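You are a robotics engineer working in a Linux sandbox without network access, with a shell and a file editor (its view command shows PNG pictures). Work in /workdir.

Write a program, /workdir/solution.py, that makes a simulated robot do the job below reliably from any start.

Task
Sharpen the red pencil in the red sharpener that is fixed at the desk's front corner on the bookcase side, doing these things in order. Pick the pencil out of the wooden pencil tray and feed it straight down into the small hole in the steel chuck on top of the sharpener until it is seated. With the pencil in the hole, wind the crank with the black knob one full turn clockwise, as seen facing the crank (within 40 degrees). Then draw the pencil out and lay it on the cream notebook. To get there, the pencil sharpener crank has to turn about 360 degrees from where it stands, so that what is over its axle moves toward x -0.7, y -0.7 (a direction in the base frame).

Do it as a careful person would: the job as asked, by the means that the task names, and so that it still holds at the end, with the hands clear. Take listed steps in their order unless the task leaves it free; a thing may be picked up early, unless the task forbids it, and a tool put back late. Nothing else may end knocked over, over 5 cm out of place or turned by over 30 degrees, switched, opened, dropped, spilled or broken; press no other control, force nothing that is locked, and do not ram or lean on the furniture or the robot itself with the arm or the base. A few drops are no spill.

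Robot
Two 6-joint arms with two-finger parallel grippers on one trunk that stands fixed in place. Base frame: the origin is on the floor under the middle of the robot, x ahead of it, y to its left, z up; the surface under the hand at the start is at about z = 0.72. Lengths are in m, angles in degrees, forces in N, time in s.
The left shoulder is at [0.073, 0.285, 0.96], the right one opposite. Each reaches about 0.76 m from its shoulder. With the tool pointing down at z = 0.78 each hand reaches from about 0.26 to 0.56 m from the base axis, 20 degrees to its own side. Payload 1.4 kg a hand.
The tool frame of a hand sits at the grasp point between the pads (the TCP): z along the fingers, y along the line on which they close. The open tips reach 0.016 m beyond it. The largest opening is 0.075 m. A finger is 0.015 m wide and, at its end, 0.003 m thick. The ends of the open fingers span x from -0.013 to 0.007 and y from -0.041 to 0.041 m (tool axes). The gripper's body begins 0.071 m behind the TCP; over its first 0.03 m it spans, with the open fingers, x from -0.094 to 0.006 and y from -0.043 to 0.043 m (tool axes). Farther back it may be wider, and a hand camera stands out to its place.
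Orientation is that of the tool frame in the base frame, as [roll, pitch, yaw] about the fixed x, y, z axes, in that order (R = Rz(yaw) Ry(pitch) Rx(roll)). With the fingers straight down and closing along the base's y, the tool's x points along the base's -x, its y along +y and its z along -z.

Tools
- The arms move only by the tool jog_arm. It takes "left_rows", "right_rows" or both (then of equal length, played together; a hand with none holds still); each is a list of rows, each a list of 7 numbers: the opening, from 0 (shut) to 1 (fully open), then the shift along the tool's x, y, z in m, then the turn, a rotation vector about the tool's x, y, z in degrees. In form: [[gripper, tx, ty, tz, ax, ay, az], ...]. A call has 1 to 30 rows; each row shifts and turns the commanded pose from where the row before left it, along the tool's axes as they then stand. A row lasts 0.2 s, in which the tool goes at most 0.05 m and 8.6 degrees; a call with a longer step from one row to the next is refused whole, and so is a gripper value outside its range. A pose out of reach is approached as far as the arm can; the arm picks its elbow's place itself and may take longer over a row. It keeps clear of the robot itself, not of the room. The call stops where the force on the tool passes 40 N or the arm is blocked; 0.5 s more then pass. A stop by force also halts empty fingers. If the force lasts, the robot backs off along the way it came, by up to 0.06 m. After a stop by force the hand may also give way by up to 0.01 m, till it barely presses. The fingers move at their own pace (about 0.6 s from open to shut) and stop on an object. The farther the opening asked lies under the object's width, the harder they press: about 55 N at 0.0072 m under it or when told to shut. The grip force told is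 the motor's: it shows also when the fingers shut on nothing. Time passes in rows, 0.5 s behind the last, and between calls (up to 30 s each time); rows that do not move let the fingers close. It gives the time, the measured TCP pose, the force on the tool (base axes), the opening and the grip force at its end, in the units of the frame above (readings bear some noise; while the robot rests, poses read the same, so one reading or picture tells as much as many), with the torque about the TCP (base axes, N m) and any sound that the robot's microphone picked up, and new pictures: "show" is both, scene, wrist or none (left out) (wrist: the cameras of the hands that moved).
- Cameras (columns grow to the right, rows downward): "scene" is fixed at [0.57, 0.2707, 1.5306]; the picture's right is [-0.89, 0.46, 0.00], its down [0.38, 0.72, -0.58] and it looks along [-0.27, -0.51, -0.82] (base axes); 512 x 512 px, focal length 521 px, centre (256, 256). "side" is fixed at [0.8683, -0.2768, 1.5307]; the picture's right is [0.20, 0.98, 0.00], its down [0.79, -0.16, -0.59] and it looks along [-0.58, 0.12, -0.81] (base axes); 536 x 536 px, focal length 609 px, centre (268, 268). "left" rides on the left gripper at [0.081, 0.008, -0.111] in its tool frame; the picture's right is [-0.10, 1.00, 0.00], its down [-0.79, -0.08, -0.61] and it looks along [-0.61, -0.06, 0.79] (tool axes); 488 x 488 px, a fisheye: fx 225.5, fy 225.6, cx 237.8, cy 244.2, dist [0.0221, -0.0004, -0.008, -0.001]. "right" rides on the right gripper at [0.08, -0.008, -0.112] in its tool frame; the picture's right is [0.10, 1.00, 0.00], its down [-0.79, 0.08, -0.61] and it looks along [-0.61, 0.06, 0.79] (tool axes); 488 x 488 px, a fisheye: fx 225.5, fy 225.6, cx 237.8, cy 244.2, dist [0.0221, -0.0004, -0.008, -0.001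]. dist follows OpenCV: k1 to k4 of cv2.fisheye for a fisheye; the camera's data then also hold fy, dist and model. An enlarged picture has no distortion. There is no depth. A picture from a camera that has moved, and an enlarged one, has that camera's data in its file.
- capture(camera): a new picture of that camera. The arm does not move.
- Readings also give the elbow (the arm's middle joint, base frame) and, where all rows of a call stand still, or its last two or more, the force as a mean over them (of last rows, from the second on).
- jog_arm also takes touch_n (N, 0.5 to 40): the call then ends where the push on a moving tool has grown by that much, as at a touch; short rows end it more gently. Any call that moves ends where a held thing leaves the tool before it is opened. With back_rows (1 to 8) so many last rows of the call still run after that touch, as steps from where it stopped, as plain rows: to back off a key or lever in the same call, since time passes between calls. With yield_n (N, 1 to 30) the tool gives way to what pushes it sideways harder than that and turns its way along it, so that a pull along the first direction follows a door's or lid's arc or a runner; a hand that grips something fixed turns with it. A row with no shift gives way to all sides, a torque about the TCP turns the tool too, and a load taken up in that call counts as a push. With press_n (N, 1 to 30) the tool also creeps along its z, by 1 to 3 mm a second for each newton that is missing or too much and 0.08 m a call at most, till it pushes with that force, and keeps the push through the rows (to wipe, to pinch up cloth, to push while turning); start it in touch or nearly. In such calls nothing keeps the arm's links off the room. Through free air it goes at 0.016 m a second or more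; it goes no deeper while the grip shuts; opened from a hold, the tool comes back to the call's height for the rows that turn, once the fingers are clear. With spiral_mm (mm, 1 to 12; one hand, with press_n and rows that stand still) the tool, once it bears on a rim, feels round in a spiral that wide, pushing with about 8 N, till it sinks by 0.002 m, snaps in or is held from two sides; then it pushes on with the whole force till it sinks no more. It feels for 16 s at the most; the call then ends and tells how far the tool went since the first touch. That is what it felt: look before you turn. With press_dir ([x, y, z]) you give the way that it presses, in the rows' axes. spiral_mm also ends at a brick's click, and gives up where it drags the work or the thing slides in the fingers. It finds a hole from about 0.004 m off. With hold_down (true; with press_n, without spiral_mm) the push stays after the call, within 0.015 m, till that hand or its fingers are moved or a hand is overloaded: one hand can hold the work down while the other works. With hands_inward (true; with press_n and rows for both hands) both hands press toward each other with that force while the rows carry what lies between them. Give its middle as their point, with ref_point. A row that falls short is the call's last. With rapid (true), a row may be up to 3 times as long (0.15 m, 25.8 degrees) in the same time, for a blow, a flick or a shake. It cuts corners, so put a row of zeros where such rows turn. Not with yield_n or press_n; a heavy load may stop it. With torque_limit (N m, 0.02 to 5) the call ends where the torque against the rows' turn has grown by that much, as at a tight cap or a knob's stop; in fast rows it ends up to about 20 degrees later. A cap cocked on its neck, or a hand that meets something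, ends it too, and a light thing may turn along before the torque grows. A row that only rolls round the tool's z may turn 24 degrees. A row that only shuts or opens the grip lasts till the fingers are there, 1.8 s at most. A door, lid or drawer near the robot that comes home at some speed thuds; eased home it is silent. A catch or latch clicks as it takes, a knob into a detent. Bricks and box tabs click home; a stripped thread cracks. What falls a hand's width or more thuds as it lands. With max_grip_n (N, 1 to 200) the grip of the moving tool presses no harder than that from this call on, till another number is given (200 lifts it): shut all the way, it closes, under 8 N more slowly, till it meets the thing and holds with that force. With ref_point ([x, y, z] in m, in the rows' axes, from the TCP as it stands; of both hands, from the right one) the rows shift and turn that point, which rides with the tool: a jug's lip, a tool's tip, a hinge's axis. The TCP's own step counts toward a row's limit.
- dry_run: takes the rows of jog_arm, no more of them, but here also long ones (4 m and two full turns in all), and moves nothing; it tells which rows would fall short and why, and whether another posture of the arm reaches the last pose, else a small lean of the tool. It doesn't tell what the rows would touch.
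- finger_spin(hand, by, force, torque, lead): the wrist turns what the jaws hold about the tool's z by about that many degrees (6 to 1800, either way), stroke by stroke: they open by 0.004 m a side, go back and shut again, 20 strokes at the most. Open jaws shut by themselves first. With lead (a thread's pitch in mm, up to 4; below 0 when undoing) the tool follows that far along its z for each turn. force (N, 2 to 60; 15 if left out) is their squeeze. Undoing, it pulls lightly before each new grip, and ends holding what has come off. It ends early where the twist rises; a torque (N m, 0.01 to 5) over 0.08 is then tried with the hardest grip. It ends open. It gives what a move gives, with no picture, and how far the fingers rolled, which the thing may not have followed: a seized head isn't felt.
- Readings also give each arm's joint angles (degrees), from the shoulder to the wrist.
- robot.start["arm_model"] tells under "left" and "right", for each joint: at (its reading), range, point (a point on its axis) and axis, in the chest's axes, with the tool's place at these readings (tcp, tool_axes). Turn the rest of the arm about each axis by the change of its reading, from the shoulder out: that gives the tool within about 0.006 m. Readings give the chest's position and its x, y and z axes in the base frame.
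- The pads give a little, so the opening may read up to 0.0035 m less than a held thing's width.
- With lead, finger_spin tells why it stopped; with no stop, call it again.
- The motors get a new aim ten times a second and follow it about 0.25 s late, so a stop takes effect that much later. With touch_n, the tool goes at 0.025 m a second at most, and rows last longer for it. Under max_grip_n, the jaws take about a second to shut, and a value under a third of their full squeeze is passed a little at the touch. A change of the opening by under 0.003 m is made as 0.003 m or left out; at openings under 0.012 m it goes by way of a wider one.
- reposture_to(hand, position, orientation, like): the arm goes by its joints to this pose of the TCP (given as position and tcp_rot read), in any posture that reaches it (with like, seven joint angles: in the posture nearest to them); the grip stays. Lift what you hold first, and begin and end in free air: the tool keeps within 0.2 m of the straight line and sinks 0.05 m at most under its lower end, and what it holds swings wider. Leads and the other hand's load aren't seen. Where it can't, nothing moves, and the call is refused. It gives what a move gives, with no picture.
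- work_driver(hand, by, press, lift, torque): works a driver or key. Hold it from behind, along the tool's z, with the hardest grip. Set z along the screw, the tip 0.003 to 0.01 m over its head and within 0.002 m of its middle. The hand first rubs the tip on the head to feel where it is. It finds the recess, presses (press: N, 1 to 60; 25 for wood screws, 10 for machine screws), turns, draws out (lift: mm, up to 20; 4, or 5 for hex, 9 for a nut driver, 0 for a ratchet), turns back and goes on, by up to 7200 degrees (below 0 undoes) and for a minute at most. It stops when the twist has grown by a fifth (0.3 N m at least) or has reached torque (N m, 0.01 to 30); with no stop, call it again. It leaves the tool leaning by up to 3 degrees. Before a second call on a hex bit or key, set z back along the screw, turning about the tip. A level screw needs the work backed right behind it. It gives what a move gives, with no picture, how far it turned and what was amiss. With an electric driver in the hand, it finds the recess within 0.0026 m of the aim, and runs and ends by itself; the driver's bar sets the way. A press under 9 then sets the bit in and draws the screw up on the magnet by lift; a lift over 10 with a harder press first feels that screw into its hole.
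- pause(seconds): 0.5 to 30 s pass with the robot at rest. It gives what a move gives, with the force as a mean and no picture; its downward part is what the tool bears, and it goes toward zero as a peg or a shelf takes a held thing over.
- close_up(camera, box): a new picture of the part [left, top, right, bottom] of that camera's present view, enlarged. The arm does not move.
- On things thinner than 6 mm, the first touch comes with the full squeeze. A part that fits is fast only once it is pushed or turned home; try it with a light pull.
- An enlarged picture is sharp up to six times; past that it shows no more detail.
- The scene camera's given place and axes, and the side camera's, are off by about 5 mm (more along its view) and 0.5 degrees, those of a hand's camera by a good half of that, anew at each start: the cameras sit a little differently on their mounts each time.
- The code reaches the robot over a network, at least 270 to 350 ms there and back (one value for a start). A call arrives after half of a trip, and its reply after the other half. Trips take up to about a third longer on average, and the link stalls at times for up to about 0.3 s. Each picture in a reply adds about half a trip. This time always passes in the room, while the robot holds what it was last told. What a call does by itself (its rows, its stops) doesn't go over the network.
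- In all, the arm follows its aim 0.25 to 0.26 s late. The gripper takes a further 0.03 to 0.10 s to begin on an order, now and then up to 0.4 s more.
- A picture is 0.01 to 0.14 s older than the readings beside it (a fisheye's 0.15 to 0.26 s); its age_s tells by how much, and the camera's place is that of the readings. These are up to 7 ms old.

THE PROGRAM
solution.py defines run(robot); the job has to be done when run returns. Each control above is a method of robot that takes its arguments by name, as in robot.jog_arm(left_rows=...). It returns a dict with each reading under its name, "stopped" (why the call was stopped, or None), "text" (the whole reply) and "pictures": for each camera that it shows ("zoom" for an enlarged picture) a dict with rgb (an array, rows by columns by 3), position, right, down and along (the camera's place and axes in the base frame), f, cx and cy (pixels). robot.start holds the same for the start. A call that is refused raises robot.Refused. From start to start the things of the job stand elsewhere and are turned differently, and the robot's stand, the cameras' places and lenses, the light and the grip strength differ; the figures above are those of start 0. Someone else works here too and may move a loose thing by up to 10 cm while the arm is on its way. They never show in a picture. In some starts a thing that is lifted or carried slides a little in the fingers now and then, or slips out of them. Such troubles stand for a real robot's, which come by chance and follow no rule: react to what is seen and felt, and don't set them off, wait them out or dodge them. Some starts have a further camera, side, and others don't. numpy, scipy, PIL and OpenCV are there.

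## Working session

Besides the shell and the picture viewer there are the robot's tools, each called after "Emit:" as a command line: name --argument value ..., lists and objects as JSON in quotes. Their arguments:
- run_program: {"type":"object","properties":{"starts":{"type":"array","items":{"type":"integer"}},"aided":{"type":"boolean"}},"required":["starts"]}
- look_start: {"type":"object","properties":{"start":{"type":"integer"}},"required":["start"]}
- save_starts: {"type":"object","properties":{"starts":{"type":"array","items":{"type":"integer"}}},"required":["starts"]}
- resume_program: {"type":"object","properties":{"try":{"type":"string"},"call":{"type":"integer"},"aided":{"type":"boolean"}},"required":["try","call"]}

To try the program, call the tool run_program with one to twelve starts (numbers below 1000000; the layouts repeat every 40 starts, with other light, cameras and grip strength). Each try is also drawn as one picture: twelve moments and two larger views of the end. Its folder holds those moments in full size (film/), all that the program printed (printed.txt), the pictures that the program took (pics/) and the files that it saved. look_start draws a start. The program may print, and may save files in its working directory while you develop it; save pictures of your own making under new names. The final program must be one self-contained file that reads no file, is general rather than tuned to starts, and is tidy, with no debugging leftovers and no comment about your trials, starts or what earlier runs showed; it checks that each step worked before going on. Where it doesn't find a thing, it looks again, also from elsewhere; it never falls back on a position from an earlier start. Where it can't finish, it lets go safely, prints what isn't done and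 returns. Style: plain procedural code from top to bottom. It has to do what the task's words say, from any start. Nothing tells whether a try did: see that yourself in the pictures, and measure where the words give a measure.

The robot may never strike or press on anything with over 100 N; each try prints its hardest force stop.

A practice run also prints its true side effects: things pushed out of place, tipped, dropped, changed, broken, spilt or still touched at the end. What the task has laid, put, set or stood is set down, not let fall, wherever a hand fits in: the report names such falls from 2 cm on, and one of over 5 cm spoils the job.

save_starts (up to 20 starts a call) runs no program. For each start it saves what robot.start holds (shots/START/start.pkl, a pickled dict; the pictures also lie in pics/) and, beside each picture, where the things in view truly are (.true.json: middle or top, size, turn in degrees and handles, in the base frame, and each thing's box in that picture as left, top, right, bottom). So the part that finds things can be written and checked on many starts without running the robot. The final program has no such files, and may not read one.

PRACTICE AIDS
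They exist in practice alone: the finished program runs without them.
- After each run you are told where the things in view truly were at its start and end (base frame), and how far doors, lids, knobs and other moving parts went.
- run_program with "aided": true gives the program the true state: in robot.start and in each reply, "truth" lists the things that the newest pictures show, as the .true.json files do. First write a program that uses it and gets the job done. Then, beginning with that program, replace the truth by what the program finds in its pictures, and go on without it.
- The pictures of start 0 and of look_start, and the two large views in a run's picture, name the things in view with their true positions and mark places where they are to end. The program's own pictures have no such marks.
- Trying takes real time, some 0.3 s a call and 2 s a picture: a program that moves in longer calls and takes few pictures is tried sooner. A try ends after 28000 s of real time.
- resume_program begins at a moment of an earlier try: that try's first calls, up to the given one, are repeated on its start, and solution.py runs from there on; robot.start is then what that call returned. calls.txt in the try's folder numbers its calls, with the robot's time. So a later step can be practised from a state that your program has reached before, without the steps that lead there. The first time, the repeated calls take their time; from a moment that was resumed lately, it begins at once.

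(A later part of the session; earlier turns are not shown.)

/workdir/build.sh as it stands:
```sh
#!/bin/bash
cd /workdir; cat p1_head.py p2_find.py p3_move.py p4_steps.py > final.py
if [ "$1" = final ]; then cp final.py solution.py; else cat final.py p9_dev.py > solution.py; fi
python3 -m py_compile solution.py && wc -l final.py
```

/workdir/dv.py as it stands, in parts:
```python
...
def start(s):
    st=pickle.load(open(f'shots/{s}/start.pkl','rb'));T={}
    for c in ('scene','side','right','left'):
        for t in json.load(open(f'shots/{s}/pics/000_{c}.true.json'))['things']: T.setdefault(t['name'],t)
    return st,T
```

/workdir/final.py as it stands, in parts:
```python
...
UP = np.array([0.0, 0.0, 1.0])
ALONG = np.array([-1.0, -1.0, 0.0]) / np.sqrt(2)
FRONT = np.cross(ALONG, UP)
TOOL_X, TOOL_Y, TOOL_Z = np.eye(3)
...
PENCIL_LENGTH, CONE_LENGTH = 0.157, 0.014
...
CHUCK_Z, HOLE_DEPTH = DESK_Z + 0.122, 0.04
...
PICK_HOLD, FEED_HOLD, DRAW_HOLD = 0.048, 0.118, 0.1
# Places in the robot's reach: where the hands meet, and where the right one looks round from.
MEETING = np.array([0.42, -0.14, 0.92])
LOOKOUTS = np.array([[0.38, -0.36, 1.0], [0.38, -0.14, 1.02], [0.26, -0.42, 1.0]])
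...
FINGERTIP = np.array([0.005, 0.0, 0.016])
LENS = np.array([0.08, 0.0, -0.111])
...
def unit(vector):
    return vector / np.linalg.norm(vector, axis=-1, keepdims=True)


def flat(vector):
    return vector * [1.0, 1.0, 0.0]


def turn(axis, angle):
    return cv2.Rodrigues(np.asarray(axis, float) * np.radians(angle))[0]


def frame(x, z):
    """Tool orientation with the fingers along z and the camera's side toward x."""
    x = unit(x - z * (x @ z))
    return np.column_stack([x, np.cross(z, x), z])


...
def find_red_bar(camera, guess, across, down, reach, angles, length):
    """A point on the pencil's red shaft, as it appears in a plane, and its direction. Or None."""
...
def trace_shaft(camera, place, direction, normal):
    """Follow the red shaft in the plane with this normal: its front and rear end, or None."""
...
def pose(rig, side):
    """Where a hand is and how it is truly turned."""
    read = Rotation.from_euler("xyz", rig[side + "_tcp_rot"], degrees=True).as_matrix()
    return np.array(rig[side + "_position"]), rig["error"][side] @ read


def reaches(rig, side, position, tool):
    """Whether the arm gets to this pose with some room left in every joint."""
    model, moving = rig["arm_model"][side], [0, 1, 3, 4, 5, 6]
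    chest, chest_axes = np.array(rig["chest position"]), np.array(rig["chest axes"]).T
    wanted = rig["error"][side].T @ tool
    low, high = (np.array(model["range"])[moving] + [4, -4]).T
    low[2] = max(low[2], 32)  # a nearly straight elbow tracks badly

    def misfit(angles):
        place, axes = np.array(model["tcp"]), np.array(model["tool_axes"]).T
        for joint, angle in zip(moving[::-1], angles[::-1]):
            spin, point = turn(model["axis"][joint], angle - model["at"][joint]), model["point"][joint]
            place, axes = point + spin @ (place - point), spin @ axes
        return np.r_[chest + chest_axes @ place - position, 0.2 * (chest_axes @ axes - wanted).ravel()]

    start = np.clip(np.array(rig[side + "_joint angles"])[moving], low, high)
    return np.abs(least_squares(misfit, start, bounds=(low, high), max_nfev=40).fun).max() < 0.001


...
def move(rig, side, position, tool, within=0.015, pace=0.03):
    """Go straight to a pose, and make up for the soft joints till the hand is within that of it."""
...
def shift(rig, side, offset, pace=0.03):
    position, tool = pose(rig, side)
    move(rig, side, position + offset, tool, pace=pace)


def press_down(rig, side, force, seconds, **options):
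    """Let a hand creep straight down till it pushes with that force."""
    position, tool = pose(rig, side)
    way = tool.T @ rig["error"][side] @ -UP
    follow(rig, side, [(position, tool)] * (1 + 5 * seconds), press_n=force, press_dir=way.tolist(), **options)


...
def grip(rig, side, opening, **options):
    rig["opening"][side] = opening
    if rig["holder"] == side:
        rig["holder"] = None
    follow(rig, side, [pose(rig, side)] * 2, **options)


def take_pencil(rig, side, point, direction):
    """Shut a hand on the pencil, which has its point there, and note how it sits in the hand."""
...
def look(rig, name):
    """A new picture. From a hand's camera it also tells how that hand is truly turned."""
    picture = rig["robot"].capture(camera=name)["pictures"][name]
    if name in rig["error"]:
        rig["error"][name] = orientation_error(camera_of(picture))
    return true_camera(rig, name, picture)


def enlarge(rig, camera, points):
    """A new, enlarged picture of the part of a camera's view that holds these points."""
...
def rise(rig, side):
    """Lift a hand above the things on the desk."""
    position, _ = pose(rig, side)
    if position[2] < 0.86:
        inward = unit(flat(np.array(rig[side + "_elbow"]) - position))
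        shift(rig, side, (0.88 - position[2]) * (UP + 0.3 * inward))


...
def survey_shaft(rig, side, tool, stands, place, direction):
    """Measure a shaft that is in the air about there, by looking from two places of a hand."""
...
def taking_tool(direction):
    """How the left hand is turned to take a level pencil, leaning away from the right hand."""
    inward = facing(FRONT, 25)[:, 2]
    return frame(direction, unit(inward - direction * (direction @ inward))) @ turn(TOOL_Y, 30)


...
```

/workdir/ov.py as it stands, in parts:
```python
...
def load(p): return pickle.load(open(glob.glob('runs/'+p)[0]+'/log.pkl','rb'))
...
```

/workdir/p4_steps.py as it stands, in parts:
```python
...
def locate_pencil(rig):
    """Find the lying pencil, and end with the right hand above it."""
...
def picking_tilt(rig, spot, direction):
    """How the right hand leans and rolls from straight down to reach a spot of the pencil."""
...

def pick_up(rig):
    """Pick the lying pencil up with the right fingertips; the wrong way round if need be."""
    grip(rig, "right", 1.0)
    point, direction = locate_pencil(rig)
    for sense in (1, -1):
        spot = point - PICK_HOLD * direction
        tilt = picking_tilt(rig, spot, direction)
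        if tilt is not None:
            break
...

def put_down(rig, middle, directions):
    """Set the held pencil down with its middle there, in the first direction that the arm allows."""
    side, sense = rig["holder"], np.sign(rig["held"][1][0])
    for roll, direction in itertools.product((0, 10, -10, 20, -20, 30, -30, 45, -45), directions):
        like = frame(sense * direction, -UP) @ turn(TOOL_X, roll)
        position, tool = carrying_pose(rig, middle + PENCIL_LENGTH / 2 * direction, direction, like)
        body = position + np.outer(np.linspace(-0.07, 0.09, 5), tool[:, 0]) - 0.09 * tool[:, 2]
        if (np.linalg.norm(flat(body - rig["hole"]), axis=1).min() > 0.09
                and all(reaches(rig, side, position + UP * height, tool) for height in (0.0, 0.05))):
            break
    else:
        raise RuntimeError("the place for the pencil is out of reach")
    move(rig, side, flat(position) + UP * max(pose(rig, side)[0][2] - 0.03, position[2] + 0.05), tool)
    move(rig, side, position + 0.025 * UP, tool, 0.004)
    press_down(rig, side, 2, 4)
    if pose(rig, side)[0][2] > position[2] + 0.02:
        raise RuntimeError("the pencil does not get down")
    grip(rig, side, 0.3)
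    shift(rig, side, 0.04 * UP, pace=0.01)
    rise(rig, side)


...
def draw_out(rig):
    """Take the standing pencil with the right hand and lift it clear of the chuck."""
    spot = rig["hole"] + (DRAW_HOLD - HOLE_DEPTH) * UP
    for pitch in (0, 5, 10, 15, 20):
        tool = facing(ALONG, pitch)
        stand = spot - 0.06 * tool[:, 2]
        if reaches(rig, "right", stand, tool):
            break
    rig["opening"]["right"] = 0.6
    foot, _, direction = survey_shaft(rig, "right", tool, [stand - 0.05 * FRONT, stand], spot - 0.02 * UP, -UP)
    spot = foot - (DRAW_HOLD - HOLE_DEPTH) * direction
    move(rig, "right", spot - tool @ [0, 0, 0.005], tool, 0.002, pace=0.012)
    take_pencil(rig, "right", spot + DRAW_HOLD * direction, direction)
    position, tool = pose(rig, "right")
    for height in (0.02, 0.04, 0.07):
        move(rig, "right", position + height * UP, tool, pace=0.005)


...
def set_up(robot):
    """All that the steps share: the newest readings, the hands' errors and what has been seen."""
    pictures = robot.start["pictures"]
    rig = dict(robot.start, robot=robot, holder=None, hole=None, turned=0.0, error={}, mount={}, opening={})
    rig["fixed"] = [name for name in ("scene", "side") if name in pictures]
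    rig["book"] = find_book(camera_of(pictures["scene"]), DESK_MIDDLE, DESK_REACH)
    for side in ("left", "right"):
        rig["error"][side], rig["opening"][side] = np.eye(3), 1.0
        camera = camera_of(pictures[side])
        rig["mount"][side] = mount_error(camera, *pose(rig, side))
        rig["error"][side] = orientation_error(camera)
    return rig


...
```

View /workdir/v/a.png

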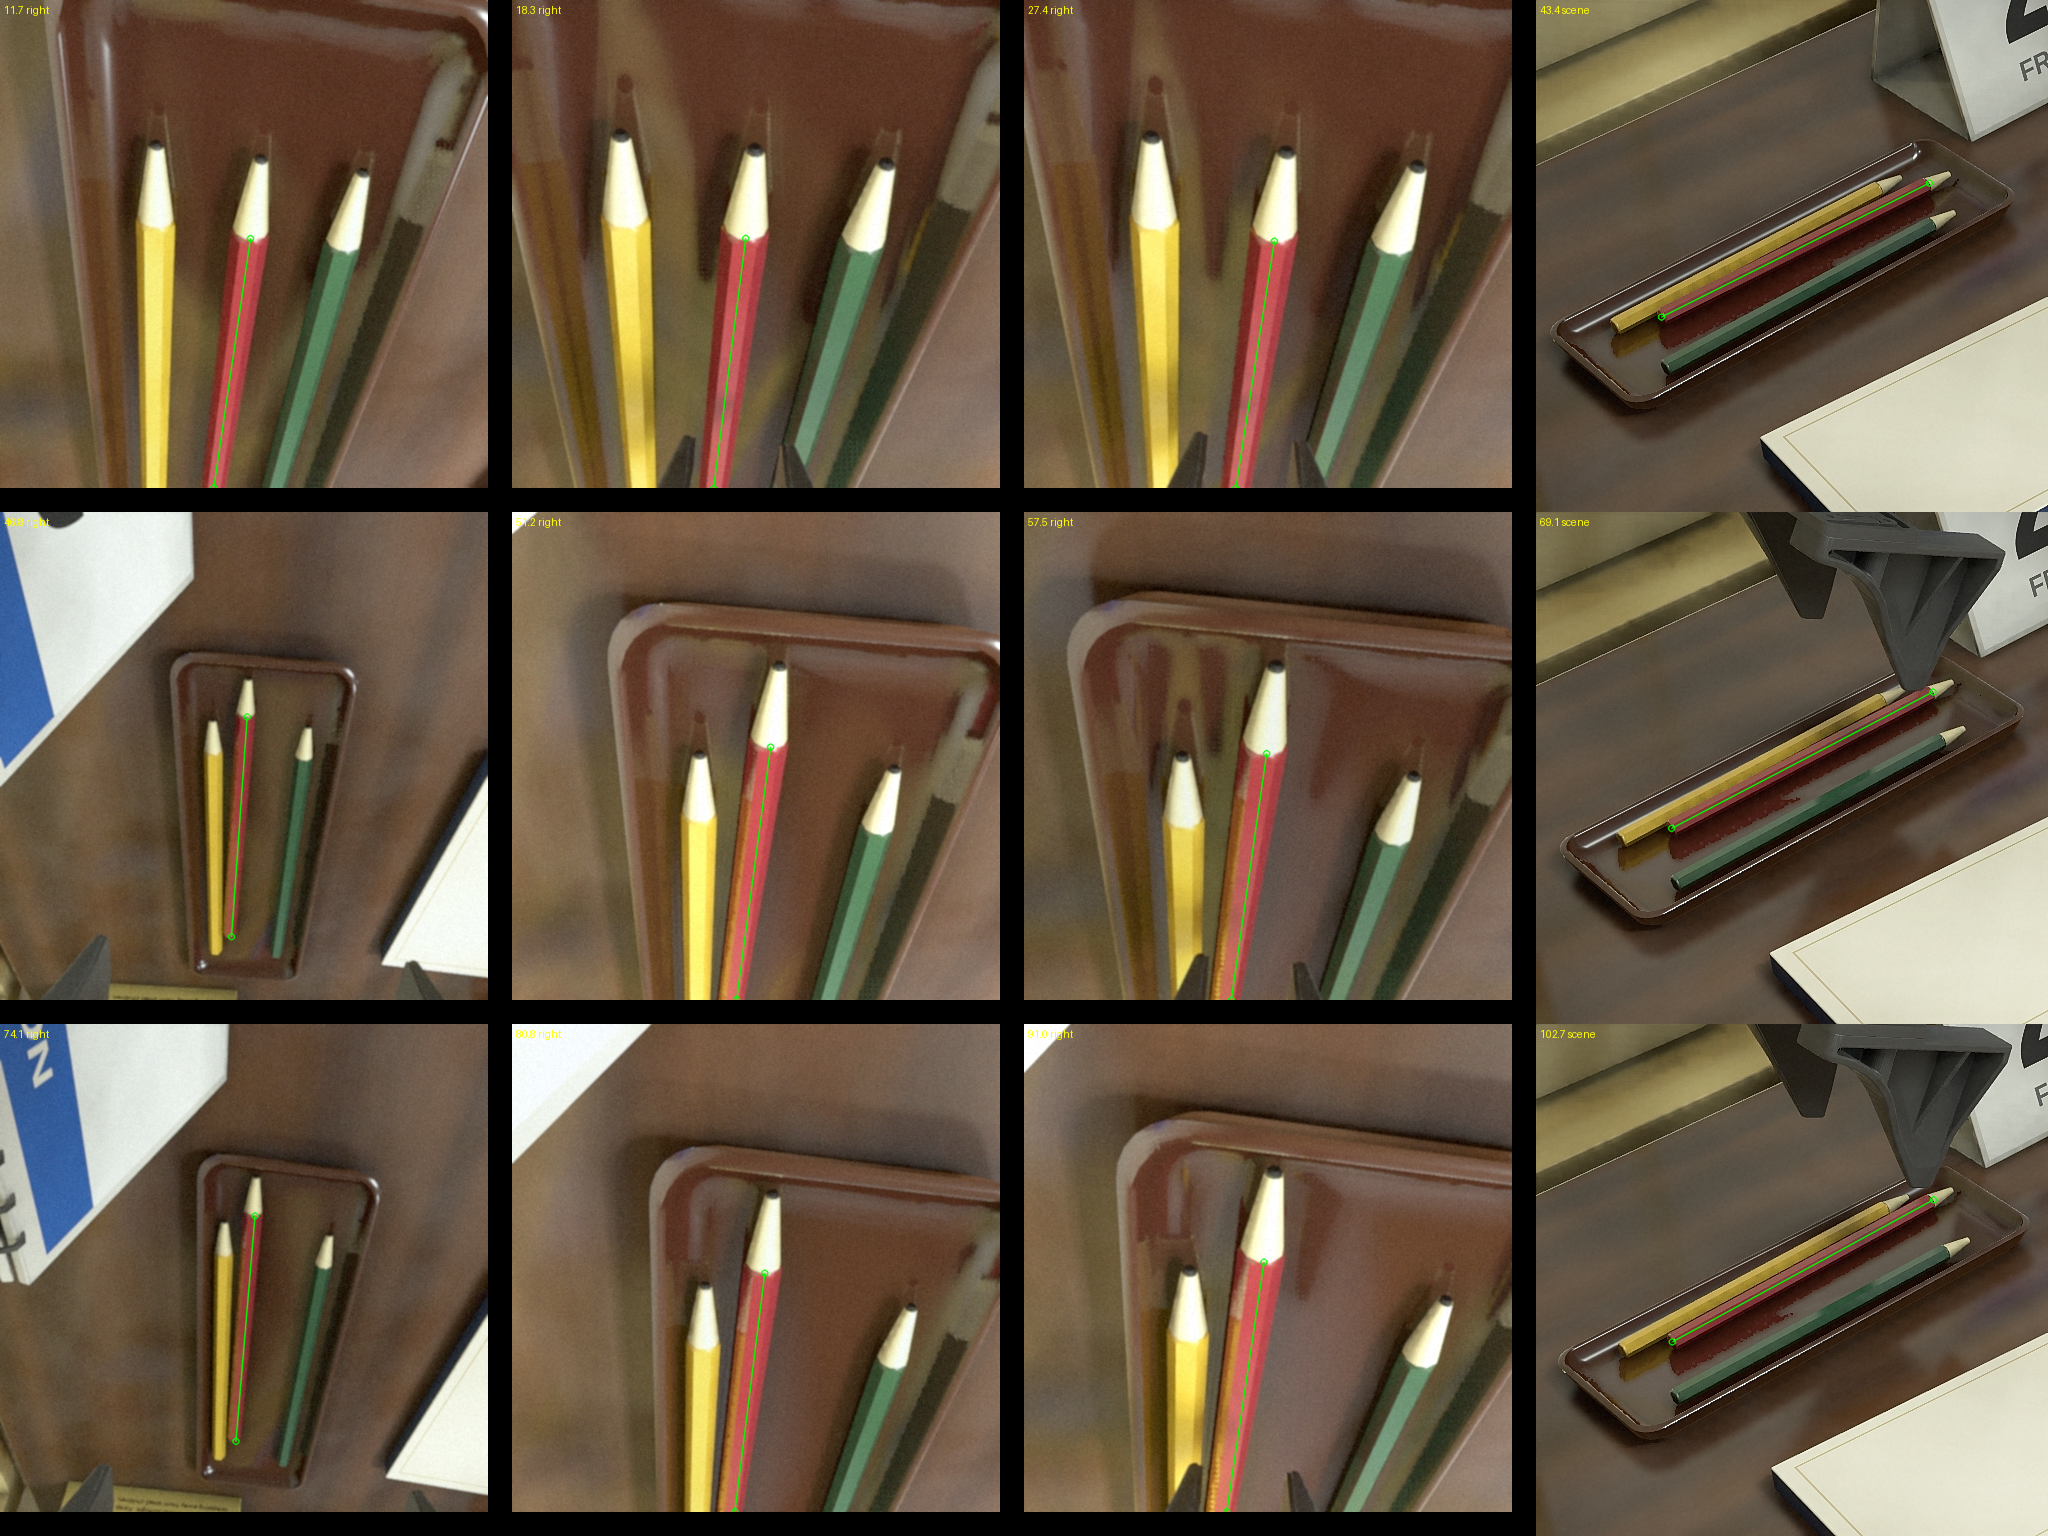

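```bash
cd /workdir && for d in runs/012_* runs/017_* runs/018_*; do echo $d $(grep "press right (3" $d/printed.txt | head -1 | sed 's/.*tip/tip/' | cut -c1-40) $(grep "press right (2" $d/printed.txt | head -1 | sed 's/.*tip/tip/' | cut -c1-30); done; ls shots | tr '\n' ' '; python3 - <<'E'
import json,glob,numpy as np
A=np.array([-1,-1,0])/2**.5;F=np.array([-1,1,0])/2**.5
t=json.load(open(glob.glob('shots/0/pics/*scene*.true.json')[0]))
print(type(t))
for x in (t if isinstance(t,list) else t.get('things',t)): print(x)
E
```

```text
runs/012_start0 tip [0.5427,-0.409,0.7229] F [-4.9, 1.1, tip [0.4762,-0.2455,0.7314] F
runs/012_start2 tip [0.5768,-0.2753,0.7283] F [-4.8, 0.5 tip [0.4372,-0.1865,0.7316] F
runs/012_start3 tip [0.6318,-0.2829,0.7216] F [-4.1, -0. tip [0.5316,-0.147,0.7311] F [
runs/012_start4 tip [0.5606,-0.2794,0.7236] F [-3.0, 0.5 tip [0.4358,-0.2072,0.7308] F
runs/017_start10 tip [0.6175,-0.3027,0.7215] F [-3.8, 0.5 tip [0.534,-0.1675,0.7321] F [
runs/017_start5 tip [0.5566,-0.36,0.7264] F [-2.8, -0.1, tip [0.4314,-0.254,0.7324] F [
runs/017_start6 tip [0.5578,-0.2881,0.726] F [-4.7, 0.1, tip [0.4925,-0.161,0.7315] F [
runs/017_start7 tip [0.5528,-0.2948,0.7228] F [-0.2, -1. tip [0.4913,-0.1576,0.7311] F
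runs/017_start8 tip [0.5045,-0.4067,0.7198] F [-2.8, 0.5 tip [0.4508,-0.2471,0.7293] F
runs/017_start9 tip [0.5785,-0.3372,0.7207] F [-4.1, 0.3 tip [0.5262,-0.186,0.7309] F [
runs/018_start11 tip [0.5641,-0.349,0.7243] F [-3.5, 0.2, tip [0.4463,-0.2777,0.7323] F
runs/018_start12 tip [0.554,-0.2976,0.727] F [-1.1, -0.8, tip [0.4777,-0.1692,0.7297] F
runs/018_start13 tip [0.5701,-0.2757,0.7271] F [-2.8, 1.4 tip [0.5009,-0.1229,0.7353] F
runs/018_start14 tip [0.5827,-0.3336,0.7232] F [-1.2, -0. tip [0.4956,-0.1905,0.7292] F
runs/018_start15 tip [0.6039,-0.3171,0.7287] F [-4.0, 0.0 tip [0.5191,-0.1817,0.7323] F
runs/018_start16 tip [0.5563,-0.3652,0.724] F [-2.8, -0.4 tip [0.4925,-0.2408,0.7315] F
runs/018_start17 tip [0.6314,-0.2893,0.7242] F [2.1, -0.5
runs/018_start18 tip [0.5206,-0.3144,0.7257] F [-1.8, 0.4 tip [0.4626,-0.1414,0.7332] F
0 1 10 11 12 13 14 15 16 17 18 19 2 20 21 22 23 24 25 26 27 28 29 3 4 5 6 7 8 9 <class 'dict'>
{'name': 'pencil', 'centre': [0.56, -0.388, 0.728], 'size': [0.007, 0.008, 0.157], 'yaw': -135.0, 'tilt': 90, 'foot_top_z': [0.724, 0.731], 'box': [79, 212, 120, 277]}
{'name': 'sharpener hole', 'top': [0.516, -0.035, 0.802], 'size': [0.024, 0.024], 'yaw': -135.0}
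{'name': 'pencil sharpener crank', 'centre': [0.449, -0.004, 0.786], 'handles': [[0.433, -0.002, 0.786]], 'moves': 'turns', 'axis': [0.71, -0.71, 0.0], 'pivot': [0.488, -0.007, 0.786], 'now': 0.0, 'shut_open': [0.0, 360.0], 'box': [216, 362, 262, 397]}
{'name': 'stamp book', 'centre': [0.452, -0.241, 0.726], 'size': [0.11, 0.15, 0.012], 'yaw': 78.0, 'tilt': 0, 'foot_top_z': [0.72, 0.732], 'box': [137, 246, 231, 316]}
{'name': 'music box lid', 'centre': [0.228, -0.539, 0.796], 'handles': [[0.195, -0.506, 0.796]], 'moves': 'turns', 'axis': [0.71, 0.71, 0.0], 'pivot': [0.262, -0.574, 0.801], 'now': -0.0, 'shut_open': [0.0, 100.0], 'box': [192, 90, 255, 140]}
{'name': 'music box crank', 'centre': [0.166, -0.498, 0.758], 'handles': [[0.154, -0.494, 0.758]], 'moves': 'turns', 'axis': [0.71, -0.71, 0.0], 'pivot': [0.198, -0.509, 0.758], 'now': 0.1, 'shut_open': [0.0, 360.0], 'box': [242, 123, 272, 139]}
{'name': 'alarm clock hour button', 'centre': [0.119, -0.623, 0.782], 'handles': [[0.119, -0.623, 0.784]], 'moves': 'slides', 'axis': [0.0, 0.0, -1.0], 'now': -0.0, 'shut_open': [0.0, 0.002], 'box': [245, 78, 259, 88]}
{'name': 'music box', 'centre': [0.23, -0.541, 0.755], 'size': [0.13, 0.09, 0.07], 'yaw': -135.0, 'tilt': 0, 'foot_top_z': [0.72, 0.79], 'box': [193, 110, 251, 164]}
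{'name': 'alarm clock minute button', 'centre': [0.091, -0.64, 0.782], 'handles': [[0.091, -0.64, 0.784]], 'moves': 'slides', 'axis': [0.0, 0.0, -1.0], 'now': -0.0, 'shut_open': [0.0, 0.002], 'box': [252, 70, 266, 80]}
{'name': 'alarm switch', 'centre': [0.058, -0.662, 0.787], 'handles': [[0.058, -0.662, 0.787]], 'moves': 'slides', 'axis': [-0.84, -0.54, 0.0], 'now': 0.0, 'shut_open': [0.0, 0.016], 'box': [264, 60, 272, 68]}
{'name': 'alarm clock', 'centre': [0.081, -0.647, 0.75], 'size': [0.14, 0.06, 0.06], 'yaw': -147.0, 'tilt': 0, 'foot_top_z': [0.72, 0.78], 'box': [236, 56, 286, 113]}
{'name': 'snake plant', 'centre': [0.219, -0.757, 0.97], 'size': [0.168, 0.168, 0.5], 'yaw': 45.0, 'tilt': 0, 'foot_top_z': [0.72, 1.22], 'box': [151, 0, 219, 100]}
{'name': 'coin purse', 'centre': [0.272, -0.371, 0.733], 'corners': [[0.217, -0.362, 0.733], [0.244, -0.419, 0.733], [0.327, -0.381, 0.733], [0.3, -0.323, 0.733]], 'top_z': 0.746, 'box': [214, 173, 260, 218]}
{'name': 'shavings drawer', 'centre': [0.504, -0.024, 0.74], 'handles': [[0.485, -0.005, 0.757]], 'moves': 'slides', 'axis': [-0.71, 0.71, 0.0], 'now': 0.0, 'shut_open': [0.0, 0.051], 'box': [210, 375, 229, 421]}
{'name': 'desk calendar', 'centre': [0.474, -0.573, 0.785], 'size': [0.13, 0.084, 0.13], 'yaw': -135.0, 'tilt': 0, 'foot_top_z': [0.72, 0.85], 'box': [81, 99, 145, 194]}
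{'name': 'receipt drawer', 'centre': [0.125, -0.567, 0.626], 'handles': [[0.005, -0.446, 0.642]], 'moves': 'slides', 'axis': [-0.71, 0.71, 0.0], 'now': 0.0, 'shut_open': [0.0, 0.296], 'box': [295, 207, 303, 224]}
```

View /workdir/runs/018_start12/film.png

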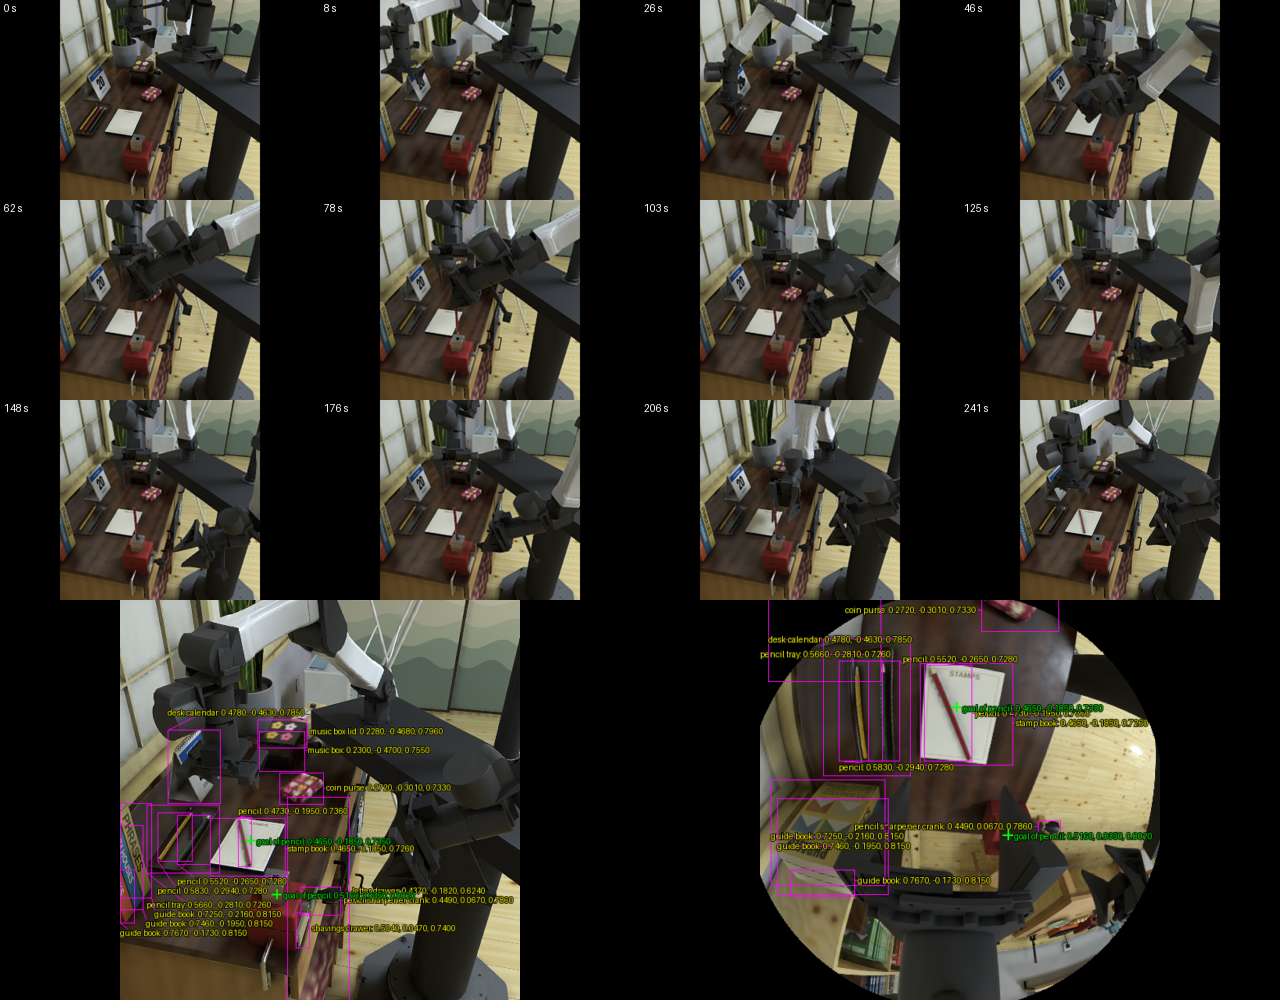

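```bash
cd /workdir && cat > t12.py <<'E'
import json,glob,pickle,numpy as np,itertools
from final import *
np.set_printoptions(precision=3,suppress=True,linewidth=200)
D=[]
for s in range(30):
    t=json.load(open(glob.glob(f'shots/{s}/pics/*scene*.true.json')[0]))
    t=[v for v in t.values() if isinstance(v,list)][0]
    g=lambda n:[x for x in t if x['name']==n]
    h=np.array(g('sharpener hole')[0]['top']);h[2]=CHUCK_Z
    rel=lambda p:np.array([ALONG,FRONT])@(np.array(p)-h)
    st=pickle.load(open(f'shots/{s}/start.pkl','rb'))
    rig=dict(st,error={'left':np.eye(3),'right':np.eye(3)})
    D.append((rig,h))
    print(s,h[:2],'meet',rel(MEETING),'book',rel(g('stamp book')[0]['centre']),'pencil',rel(g('pencil')[0]['centre']),'purse',[rel(x['centre']) for x in g('coin purse')],'drawer',[rel(x['handles'][0]) for x in g('receipt drawer')])
def ok(rig,M):
    tilt=turn(TOOL_Y,-20)
    tool=frame(ALONG,-UP)@tilt
    r=reaches(rig,'right',M-tool@FINGERTIP,tool) and reaches(rig,'right',M-tool@FINGERTIP-0.07*tool[:,2],tool)
    spot=M-0.07*ALONG;tool=taking_tool(ALONG)
    l=all(reaches(rig,'left',p,tool) for p in (spot,spot - 0.09 * tool[:, 2] - 0.05 * UP, spot - 0.06 * tool[:, 2] + 0.01 * UP))
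    return int(r),int(l)
rig=D[0][0]
for z in (0.92,0.88):
  for f in (0.0,-0.03,-0.06,-0.09,-0.12):
    print(z,f,[ok(rig,np.array([0.42,-0.14,z])+f*FRONT+a*ALONG) for a in (-0.06,-0.03,0,0.03,0.06,0.09)])
E
python3 t12.py
```

```text
0 [ 0.516 -0.035] meet [ 0.142 -0.006] book [ 0.191 -0.1  ] pencil [ 0.218 -0.281] purse [array([ 0.41 , -0.065])] drawer [array([0.652, 0.071])]
1 [0.481 0.   ] meet [ 0.142 -0.056] book [ 0.153 -0.119] pencil [ 0.177 -0.255] purse [array([ 0.41 , -0.065])] drawer []
2 [0.516 0.035] meet [ 0.192 -0.056] book [ 0.229 -0.112] pencil [ 0.159 -0.255] purse [array([ 0.41 , -0.065])] drawer [array([0.651, 0.071])]
3 [0.587 0.035] meet [ 0.242 -0.006] book [ 0.173 -0.102] pencil [ 0.17  -0.255] purse [array([ 0.41 , -0.065])] drawer [array([0.651, 0.071])]
4 [0.516 0.035] meet [ 0.192 -0.056] book [ 0.235 -0.095] pencil [ 0.165 -0.255] purse [array([ 0.41 , -0.065])] drawer [array([0.651, 0.071])]
5 [ 0.516 -0.035] meet [ 0.142 -0.006] book [ 0.221 -0.107] pencil [ 0.173 -0.255] purse [array([ 0.41 , -0.065])] drawer []
6 [0.516 0.035] meet [ 0.192 -0.056] book [ 0.175 -0.127] pencil [ 0.174 -0.255] purse [array([ 0.41 , -0.065])] drawer [array([0.651, 0.071])]
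7 [0.516 0.035] meet [ 0.192 -0.056] book [ 0.17  -0.103] pencil [ 0.185 -0.255] purse [array([ 0.41 , -0.065])] drawer []
8 [ 0.516 -0.035] meet [ 0.142 -0.006] book [ 0.203 -0.108] pencil [ 0.244 -0.255] purse [array([ 0.41 , -0.065])] drawer [array([0.652, 0.071])]
9 [0.552 0.   ] meet [ 0.192 -0.006] book [ 0.156 -0.095] pencil [ 0.192 -0.255] purse [array([ 0.41 , -0.065])] drawer []
10 [0.587 0.035] meet [ 0.242 -0.006] book [ 0.197 -0.097] pencil [ 0.192 -0.255] purse [array([ 0.41 , -0.065])] drawer [array([0.651, 0.071])]
11 [ 0.516 -0.035] meet [ 0.142 -0.006] book [ 0.226 -0.11 ] pencil [ 0.161 -0.255] purse [array([ 0.41 , -0.065])] drawer []
12 [0.516 0.035] meet [ 0.192 -0.056] book [ 0.192 -0.12 ] pencil [ 0.187 -0.255] purse [array([ 0.41 , -0.065])] drawer []
13 [0.516 0.035] meet [ 0.192 -0.056] book [ 0.144 -0.111] pencil [ 0.161 -0.255] purse [array([ 0.41 , -0.065])] drawer [array([0.651, 0.071])]
14 [0.552 0.   ] meet [ 0.192 -0.006] book [ 0.179 -0.104] pencil [ 0.189 -0.255] purse [array([ 0.41 , -0.065])] drawer []
15 [0.552 0.   ] meet [ 0.192 -0.006] book [ 0.174 -0.115] pencil [ 0.171 -0.255] purse [array([ 0.41 , -0.065])] drawer [array([0.653, 0.071])]
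16 [ 0.516 -0.035] meet [ 0.142 -0.006] book [ 0.181 -0.13 ] pencil [ 0.185 -0.255] purse [array([ 0.41 , -0.065])] drawer []
17 [0.587 0.035] meet [ 0.242 -0.006] book [ 0.169 -0.103] pencil [ 0.177 -0.255] purse [array([ 0.41 , -0.065])] drawer [array([0.651, 0.071])]
18 [0.516 0.035] meet [ 0.192 -0.056] book [ 0.177 -0.099] pencil [ 0.218 -0.247] purse [array([ 0.41 , -0.065])] drawer [array([0.651, 0.071])]
19 [0.587 0.035] meet [ 0.242 -0.006] book [ 0.263 -0.113] pencil [ 0.218 -0.282] purse [array([ 0.41 , -0.065])] drawer [array([0.651, 0.071])]
20 [0.516 0.035] meet [ 0.192 -0.056] book [ 0.218 -0.109] pencil [ 0.218 -0.269] purse [array([ 0.41 , -0.065])] drawer [array([0.651, 0.071])]
21 [0.552 0.   ] meet [ 0.192 -0.006] book [ 0.204 -0.108] pencil [ 0.177 -0.255] purse [array([ 0.41 , -0.065])] drawer [array([0.653, 0.071])]
22 [ 0.516 -0.035] meet [ 0.142 -0.006] book [ 0.25  -0.126] pencil [ 0.218 -0.276] purse [array([ 0.41 , -0.065])] drawer [array([0.652, 0.071])]
23 [0.516 0.035] meet [ 0.192 -0.056] book [ 0.226 -0.112] pencil [ 0.168 -0.255] purse [array([ 0.41 , -0.065])] drawer []
24 [0.516 0.035] meet [ 0.192 -0.056] book [ 0.2   -0.121] pencil [ 0.19  -0.255] purse [array([ 0.41 , -0.065])] drawer []
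25 [0.516 0.035] meet [ 0.192 -0.056] book [ 0.242 -0.098] pencil [ 0.2   -0.255] purse [array([ 0.41 , -0.065])] drawer [array([0.651, 0.071])]
26 [0.552 0.   ] meet [ 0.192 -0.006] book [ 0.138 -0.1  ] pencil [ 0.162 -0.255] purse [array([ 0.41 , -0.065])] drawer [array([0.653, 0.071])]
27 [0.552 0.   ] meet [ 0.192 -0.006] book [ 0.159 -0.1  ] pencil [ 0.218 -0.291] purse [array([ 0.41 , -0.065])] drawer [array([0.653, 0.071])]
28 [0.516 0.035] meet [ 0.192 -0.056] book [ 0.251 -0.104] pencil [ 0.185 -0.255] purse [array([ 0.41 , -0.065])] drawer [array([0.651, 0.071])]
29 [0.516 0.035] meet [ 0.192 -0.056] book [ 0.153 -0.105] pencil [ 0.179 -0.255] purse [array([ 0.41 , -0.065])] drawer [array([0.651, 0.071])]
0.92 0.0 [(1, 1), (1, 1), (1, 1), (1, 1), (1, 1), (1, 1)]
0.92 -0.03 [(1, 1), (1, 1), (1, 1), (1, 1), (1, 1), (1, 1)]
0.92 -0.06 [(1, 1), (1, 1), (1, 1), (1, 1), (1, 1), (1, 1)]
0.92 -0.09 [(1, 1), (1, 1), (1, 1), (1, 1), (1, 1), (1, 1)]
0.92 -0.12 [(0, 0), (1, 0), (1, 1), (1, 1), (1, 1), (1, 1)]
0.88 0.0 [(1, 1), (1, 1), (1, 1), (1, 1), (1, 1), (1, 1)]
0.88 -0.03 [(1, 1), (1, 1), (1, 1), (1, 1), (1, 1), (1, 1)]
0.88 -0.06 [(1, 1), (1, 1), (1, 1), (1, 1), (1, 1), (1, 1)]
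0.88 -0.09 [(1, 1), (1, 1), (1, 1), (1, 1), (1, 1), (1, 1)]
0.88 -0.12 [(1, 0), (1, 0), (1, 1), (1, 1), (1, 1), (1, 1)]
```

```bash
cd /workdir && cp final.py old/final_v3.py && python3 - <<'E'
import re
s=open('p4_steps.py').read()
a=s.index('def pick_up(rig):'); b=s.index('def put_down(')
s=s[:a]+'''def follow_pencil(rig, point, direction):
    """Look again at the front part of the lying pencil, from close by."""
    spot = point - PICK_HOLD * direction
    camera = enlarge(rig, look(rig, "right"), [spot + 0.06 * direction, spot - 0.03 * direction])
    bar = find_red_bar(camera, spot + 0.01 * direction, direction, np.cross(UP, direction),
                       0.015, np.arange(-8, 9), 0.05)
    ends = bar and trace_shaft(camera, *bar, UP)
    if ends is None or np.linalg.norm(ends[0] + CONE_LENGTH * direction - point) > 0.025:
        raise RuntimeError("the pencil is no longer where it was")
    direction = unit(ends[0] - ends[1])
    return ends[0] + CONE_LENGTH * direction, direction


def straddle(rig, point, direction, tilt):
    """Set the right fingertips down on both sides of the pencil. Returns where it was last seen.

    The last stretch goes in small steps that never turn back, so that the joints' play stays
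    taken up.
    """
    rig["opening"]["right"] = 0.23
    for height in (0.055, 0.04):
        tool = frame(direction, -UP) @ tilt
        move(rig, "right", point - PICK_HOLD * direction + height * UP - tool @ FINGERTIP, tool, 0.005)
        point, direction = follow_pencil(rig, point, direction)
    for step in range(20):
        to_spot = point - PICK_HOLD * direction - fingertips(rig, "right")
        if to_spot[2] > -0.005:
            break
        shift(rig, "right", flat(to_spot) - 0.003 * UP)
        if step % 3 == 2:
            point, direction = follow_pencil(rig, point, direction)
    press_down(rig, "right", 3, 2)
    return point, direction


def pick_up(rig):
    """Pick the lying pencil up with the right fingertips; the wrong way round if need be."""
    grip(rig, "right", 1.0)
    point, direction = locate_pencil(rig)
    for sense in (1, -1):
        tilt = picking_tilt(rig, point - PICK_HOLD * direction, direction)
        if tilt is not None:
            break
        point, direction = point - (PENCIL_LENGTH + CONE_LENGTH) * direction, -direction
    else:
        raise RuntimeError("the pencil is out of reach")
    point, direction = straddle(rig, point, direction, tilt)
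    if rig["disturbed"]:  # it may lie against another pencil, which opening fingers push away
        rig["opening"]["right"] = 0.45
        press_down(rig, "right", 3, 1)
        shift(rig, "right", 0.03 * UP, pace=0.01)
        point, direction = straddle(rig, point, direction, tilt)
    rig["disturbed"] = True
    tips = fingertips(rig, "right")
    to_point = (point - tips) @ direction - (PENCIL_LENGTH + CONE_LENGTH) * (sense < 0)
    take_pencil(rig, "right", tips + 0.003 * UP + to_point * direction, sense * direction)
    shift(rig, "right", 0.04 * UP, pace=0.01)
    rise(rig, "right")


'''+s[b:]
s=s.replace('holder=None, hole=None, turned=0.0, error={}, mount={}, opening={})','holder=None, disturbed=False, hole=None, turned=0.0,\n               error={}, mount={}, opening={})')
s=s.replace('''    foot, _, direction = survey_shaft(rig, "right", tool, [stand - 0.05 * FRONT, stand], spot - 0.02 * UP, -UP)
''','''    foot, top, direction = survey_shaft(rig, "right", tool, [stand - 0.05 * FRONT, stand], spot - 0.02 * UP, -UP)
    scale = (PENCIL_LENGTH - HOLE_DEPTH) / np.linalg.norm(top - foot)
    if 0.88 < scale < 1.06:  # the pencil's length tells its distance better than the two views do
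        lens = pose(rig, "right")[0] + tool @ LENS
        foot = lens + scale * (foot - lens)
''')
s=s.replace("press_down(rig, side, 2, 4)","press_down(rig, side, 3, 4)")
open('p4_steps.py','w').write(s)
s=open('p3_move.py').read()
s=s.replace('''def reaches(rig''','''def fingertips(rig, side):
    position, tool = pose(rig, side)
    return position + tool @ FINGERTIP


def reaches(rig''')
open('p3_move.py','w').write(s)
s=open('p1_head.py').read()
s=s.replace("MEETING = np.array([0.42, -0.14, 0.92])","MEETING = np.array([0.44, -0.18, 0.92])")
open('p1_head.py','w').write(s)
E
cat > x_resume.py <<'E'

# ---- resume experiment
_set_up = set_up
def set_up(robot):
    import pickle
    now = dict(robot.start)
    robot.start = pickle.load(open('/workdir/shots/START/start.pkl', 'rb'))
    rig = _set_up(robot)
    rig.update({k: v for k, v in now.items() if k != 'arm_model'})
    for side in ('left', 'right'):
        rig['opening'][side] = float(np.clip(rig[side + '_gripper_width'] / 0.075, 0, 1))
    _S['rig'] = rig
    PRELUDE
    return rig
E
./build.sh && sed -e 's/START/17/' -e 's/PRELUDE/rig["disturbed"] = True; get_clear(rig)/' x_resume.py >> solution.py; sed -n 95,125p runs/018_start17/calls.txt | tr '\n' ';'
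```

```text
982 final.py
95 113.8 s close_up;96 115.0 s jog_arm;97 116.0 s jog_arm;98 116.4 s capture;99 116.9 s close_up;100 120.9 s jog_arm;101 122.2 s jog_arm;102 123.4 s jog_arm;103 124.9 s jog_arm;104 126.2 s jog_arm;105 127.6 s jog_arm;106 128.0 s capture;107 129.3 s close_up;108 131.2 s jog_arm;109 132.5 s jog_arm;110 132.8 s capture;111 133.8 s close_up;112 135.7 s jog_arm;113 136.7 s jog_arm;114 137.1 s capture;115 137.7 s close_up;116 139.0 s jog_arm;117 140.1 s jog_arm;118 141.1 s jog_arm;119 142.2 s jog_arm;120 143.2 s jog_arm;121 143.6 s capture;122 144.1 s close_up;123 148.2 s jog_arm;124 154.0 s jog_arm;125 155.3 s jog_arm;
```

Emit:
resume_program --try "018_start17" --call 101

```text
start 17: the program ran to its end; ended at 383 s after 252 calls; force stops 0; side effects: pencil was dropped, not set down; pencil was let fall 8 cm into its place; picture: runs/020_start17/film.png
truly, at the start (base frame, m): pencil middle [0.642, -0.271, 0.728], turned -135.0 degrees; sharpener hole top [0.587, 0.035, 0.802], turned -135.0 degrees; pencil sharpener crank middle [0.52, 0.067, 0.786], turned to 0.0 degrees (shut 0.0, open 360.0); stamp book middle [0.54, -0.157, 0.726], turned 129.0 degrees; music box lid middle [0.298, -0.468, 0.796], turned to -0.0 degrees (shut 0.0, open 100.0); alarm clock hour button middle [0.19, -0.552, 0.782], slid to -0.0 (shut 0.0, open 0.002); alarm clock minute button middle [0.162, -0.57, 0.782], slid to -0.0 (shut 0.0, open 0.002); music box crank middle [0.237, -0.427, 0.758], turned to 0.1 degrees (shut 0.0, open 360.0); alarm switch middle [0.128, -0.592, 0.787], slid to 0.0 (shut 0.0, open 0.016); music box middle [0.3, -0.47, 0.755], turned -135.0 degrees; alarm clock middle [0.152, -0.576, 0.75], turned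 -147.0 degrees; snake plant middle [0.29, -0.686, 0.97], turned 45.0 degrees; coin purse middle [0.343, -0.301, 0.733]; receipt drawer middle [0.196, -0.496, 0.626], slid to 0.0 (shut 0.0, open 0.296); desk calendar middle [0.556, -0.455, 0.785], turned -135.0 degrees; shavings drawer middle [0.575, 0.047, 0.74], slid to 0.0 (shut 0.0, open 0.051)
truly, at the end (base frame, m): pencil middle [0.623, -0.275, 0.728], turned 127.0 degrees; sharpener hole top [0.587, 0.035, 0.802], turned -135.0 degrees; pencil sharpener crank middle [0.52, 0.067, 0.786], turned to 0.0 degrees (shut 0.0, open 360.0); stamp book middle [0.54, -0.157, 0.726], turned 129.0 degrees; shavings drawer middle [0.575, 0.047, 0.74], slid to 0.0 (shut 0.0, open 0.051); letter drawer middle [0.508, -0.182, 0.624], slid to 0.0 (shut 0.0, open 0.296); coin purse middle [0.343, -0.301, 0.733]; pencil middle [0.62, -0.247, 0.728], turned -138.0 degrees; pencil tray middle [0.638, -0.266, 0.726], turned 44.0 degrees; pencil middle [0.644, -0.278, 0.728], turned 128.0 degrees; guide book middle [0.795, -0.216, 0.815], turned -135.0 degrees
truly, parts that move: pencil sharpener crank turns from 0 (shut) to 360 (open) degrees: 0 at the start, 0 to 0 on the way, 0 at the end; music box lid turns from 0 (shut) to 100 (open) degrees: -0 at the start, -0 to -0 on the way, -0 at the end; alarm clock hour button slides from 0 (shut) to 2 (open) mm: -0 at the start, -0 to -0 on the way, -0 at the end; alarm clock minute button slides from 0 (shut) to 2 (open) mm: -0 at the start, -0 to -0 on the way, -0 at the end; music box crank turns from 0 (shut) to 360 (open) degrees: 0.1 at the start, 0.1 to 0.1 on the way, 0.1 at the end; alarm switch slides from 0 (shut) to 16 (open) mm: 0 at the start, 0 to 0 on the way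, 0 at the end; receipt drawer slides from 0 (shut) to 296 (open) mm: 0 at the start, 0 to 0 on the way, 0 at the end; shavings drawer slides from 0 (shut) to 51 (open) mm: 0 at the start, 0 to 0 on the way, 0 at the end
he arm would meet the other arm; short by 0.014 m and 0.0 degrees)
 382.4    !! None right hand out of reach, approached as far as the arm can: row 1 (row 1: the arm would meet the other arm; short by 0.013 m and 0.0 degrees)
Trouble with getting clear: the right hand does not get to its place.
Not done: feeding the pencil into the sharpener, winding the crank, laying the pencil on the notebook.
....................................................................................................................................................................................................................................................................................................................................................................................................................................................................................................................................................................................................................................................................................................................................................................................................................................................................................................................................................................................................................................................................................................................................................................................................................................................................................................................................................................................................................................................................................................................................................................................................................................................................................................................................................................................................................................................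................................................................................................................................................................................................................................................................................................................................
```

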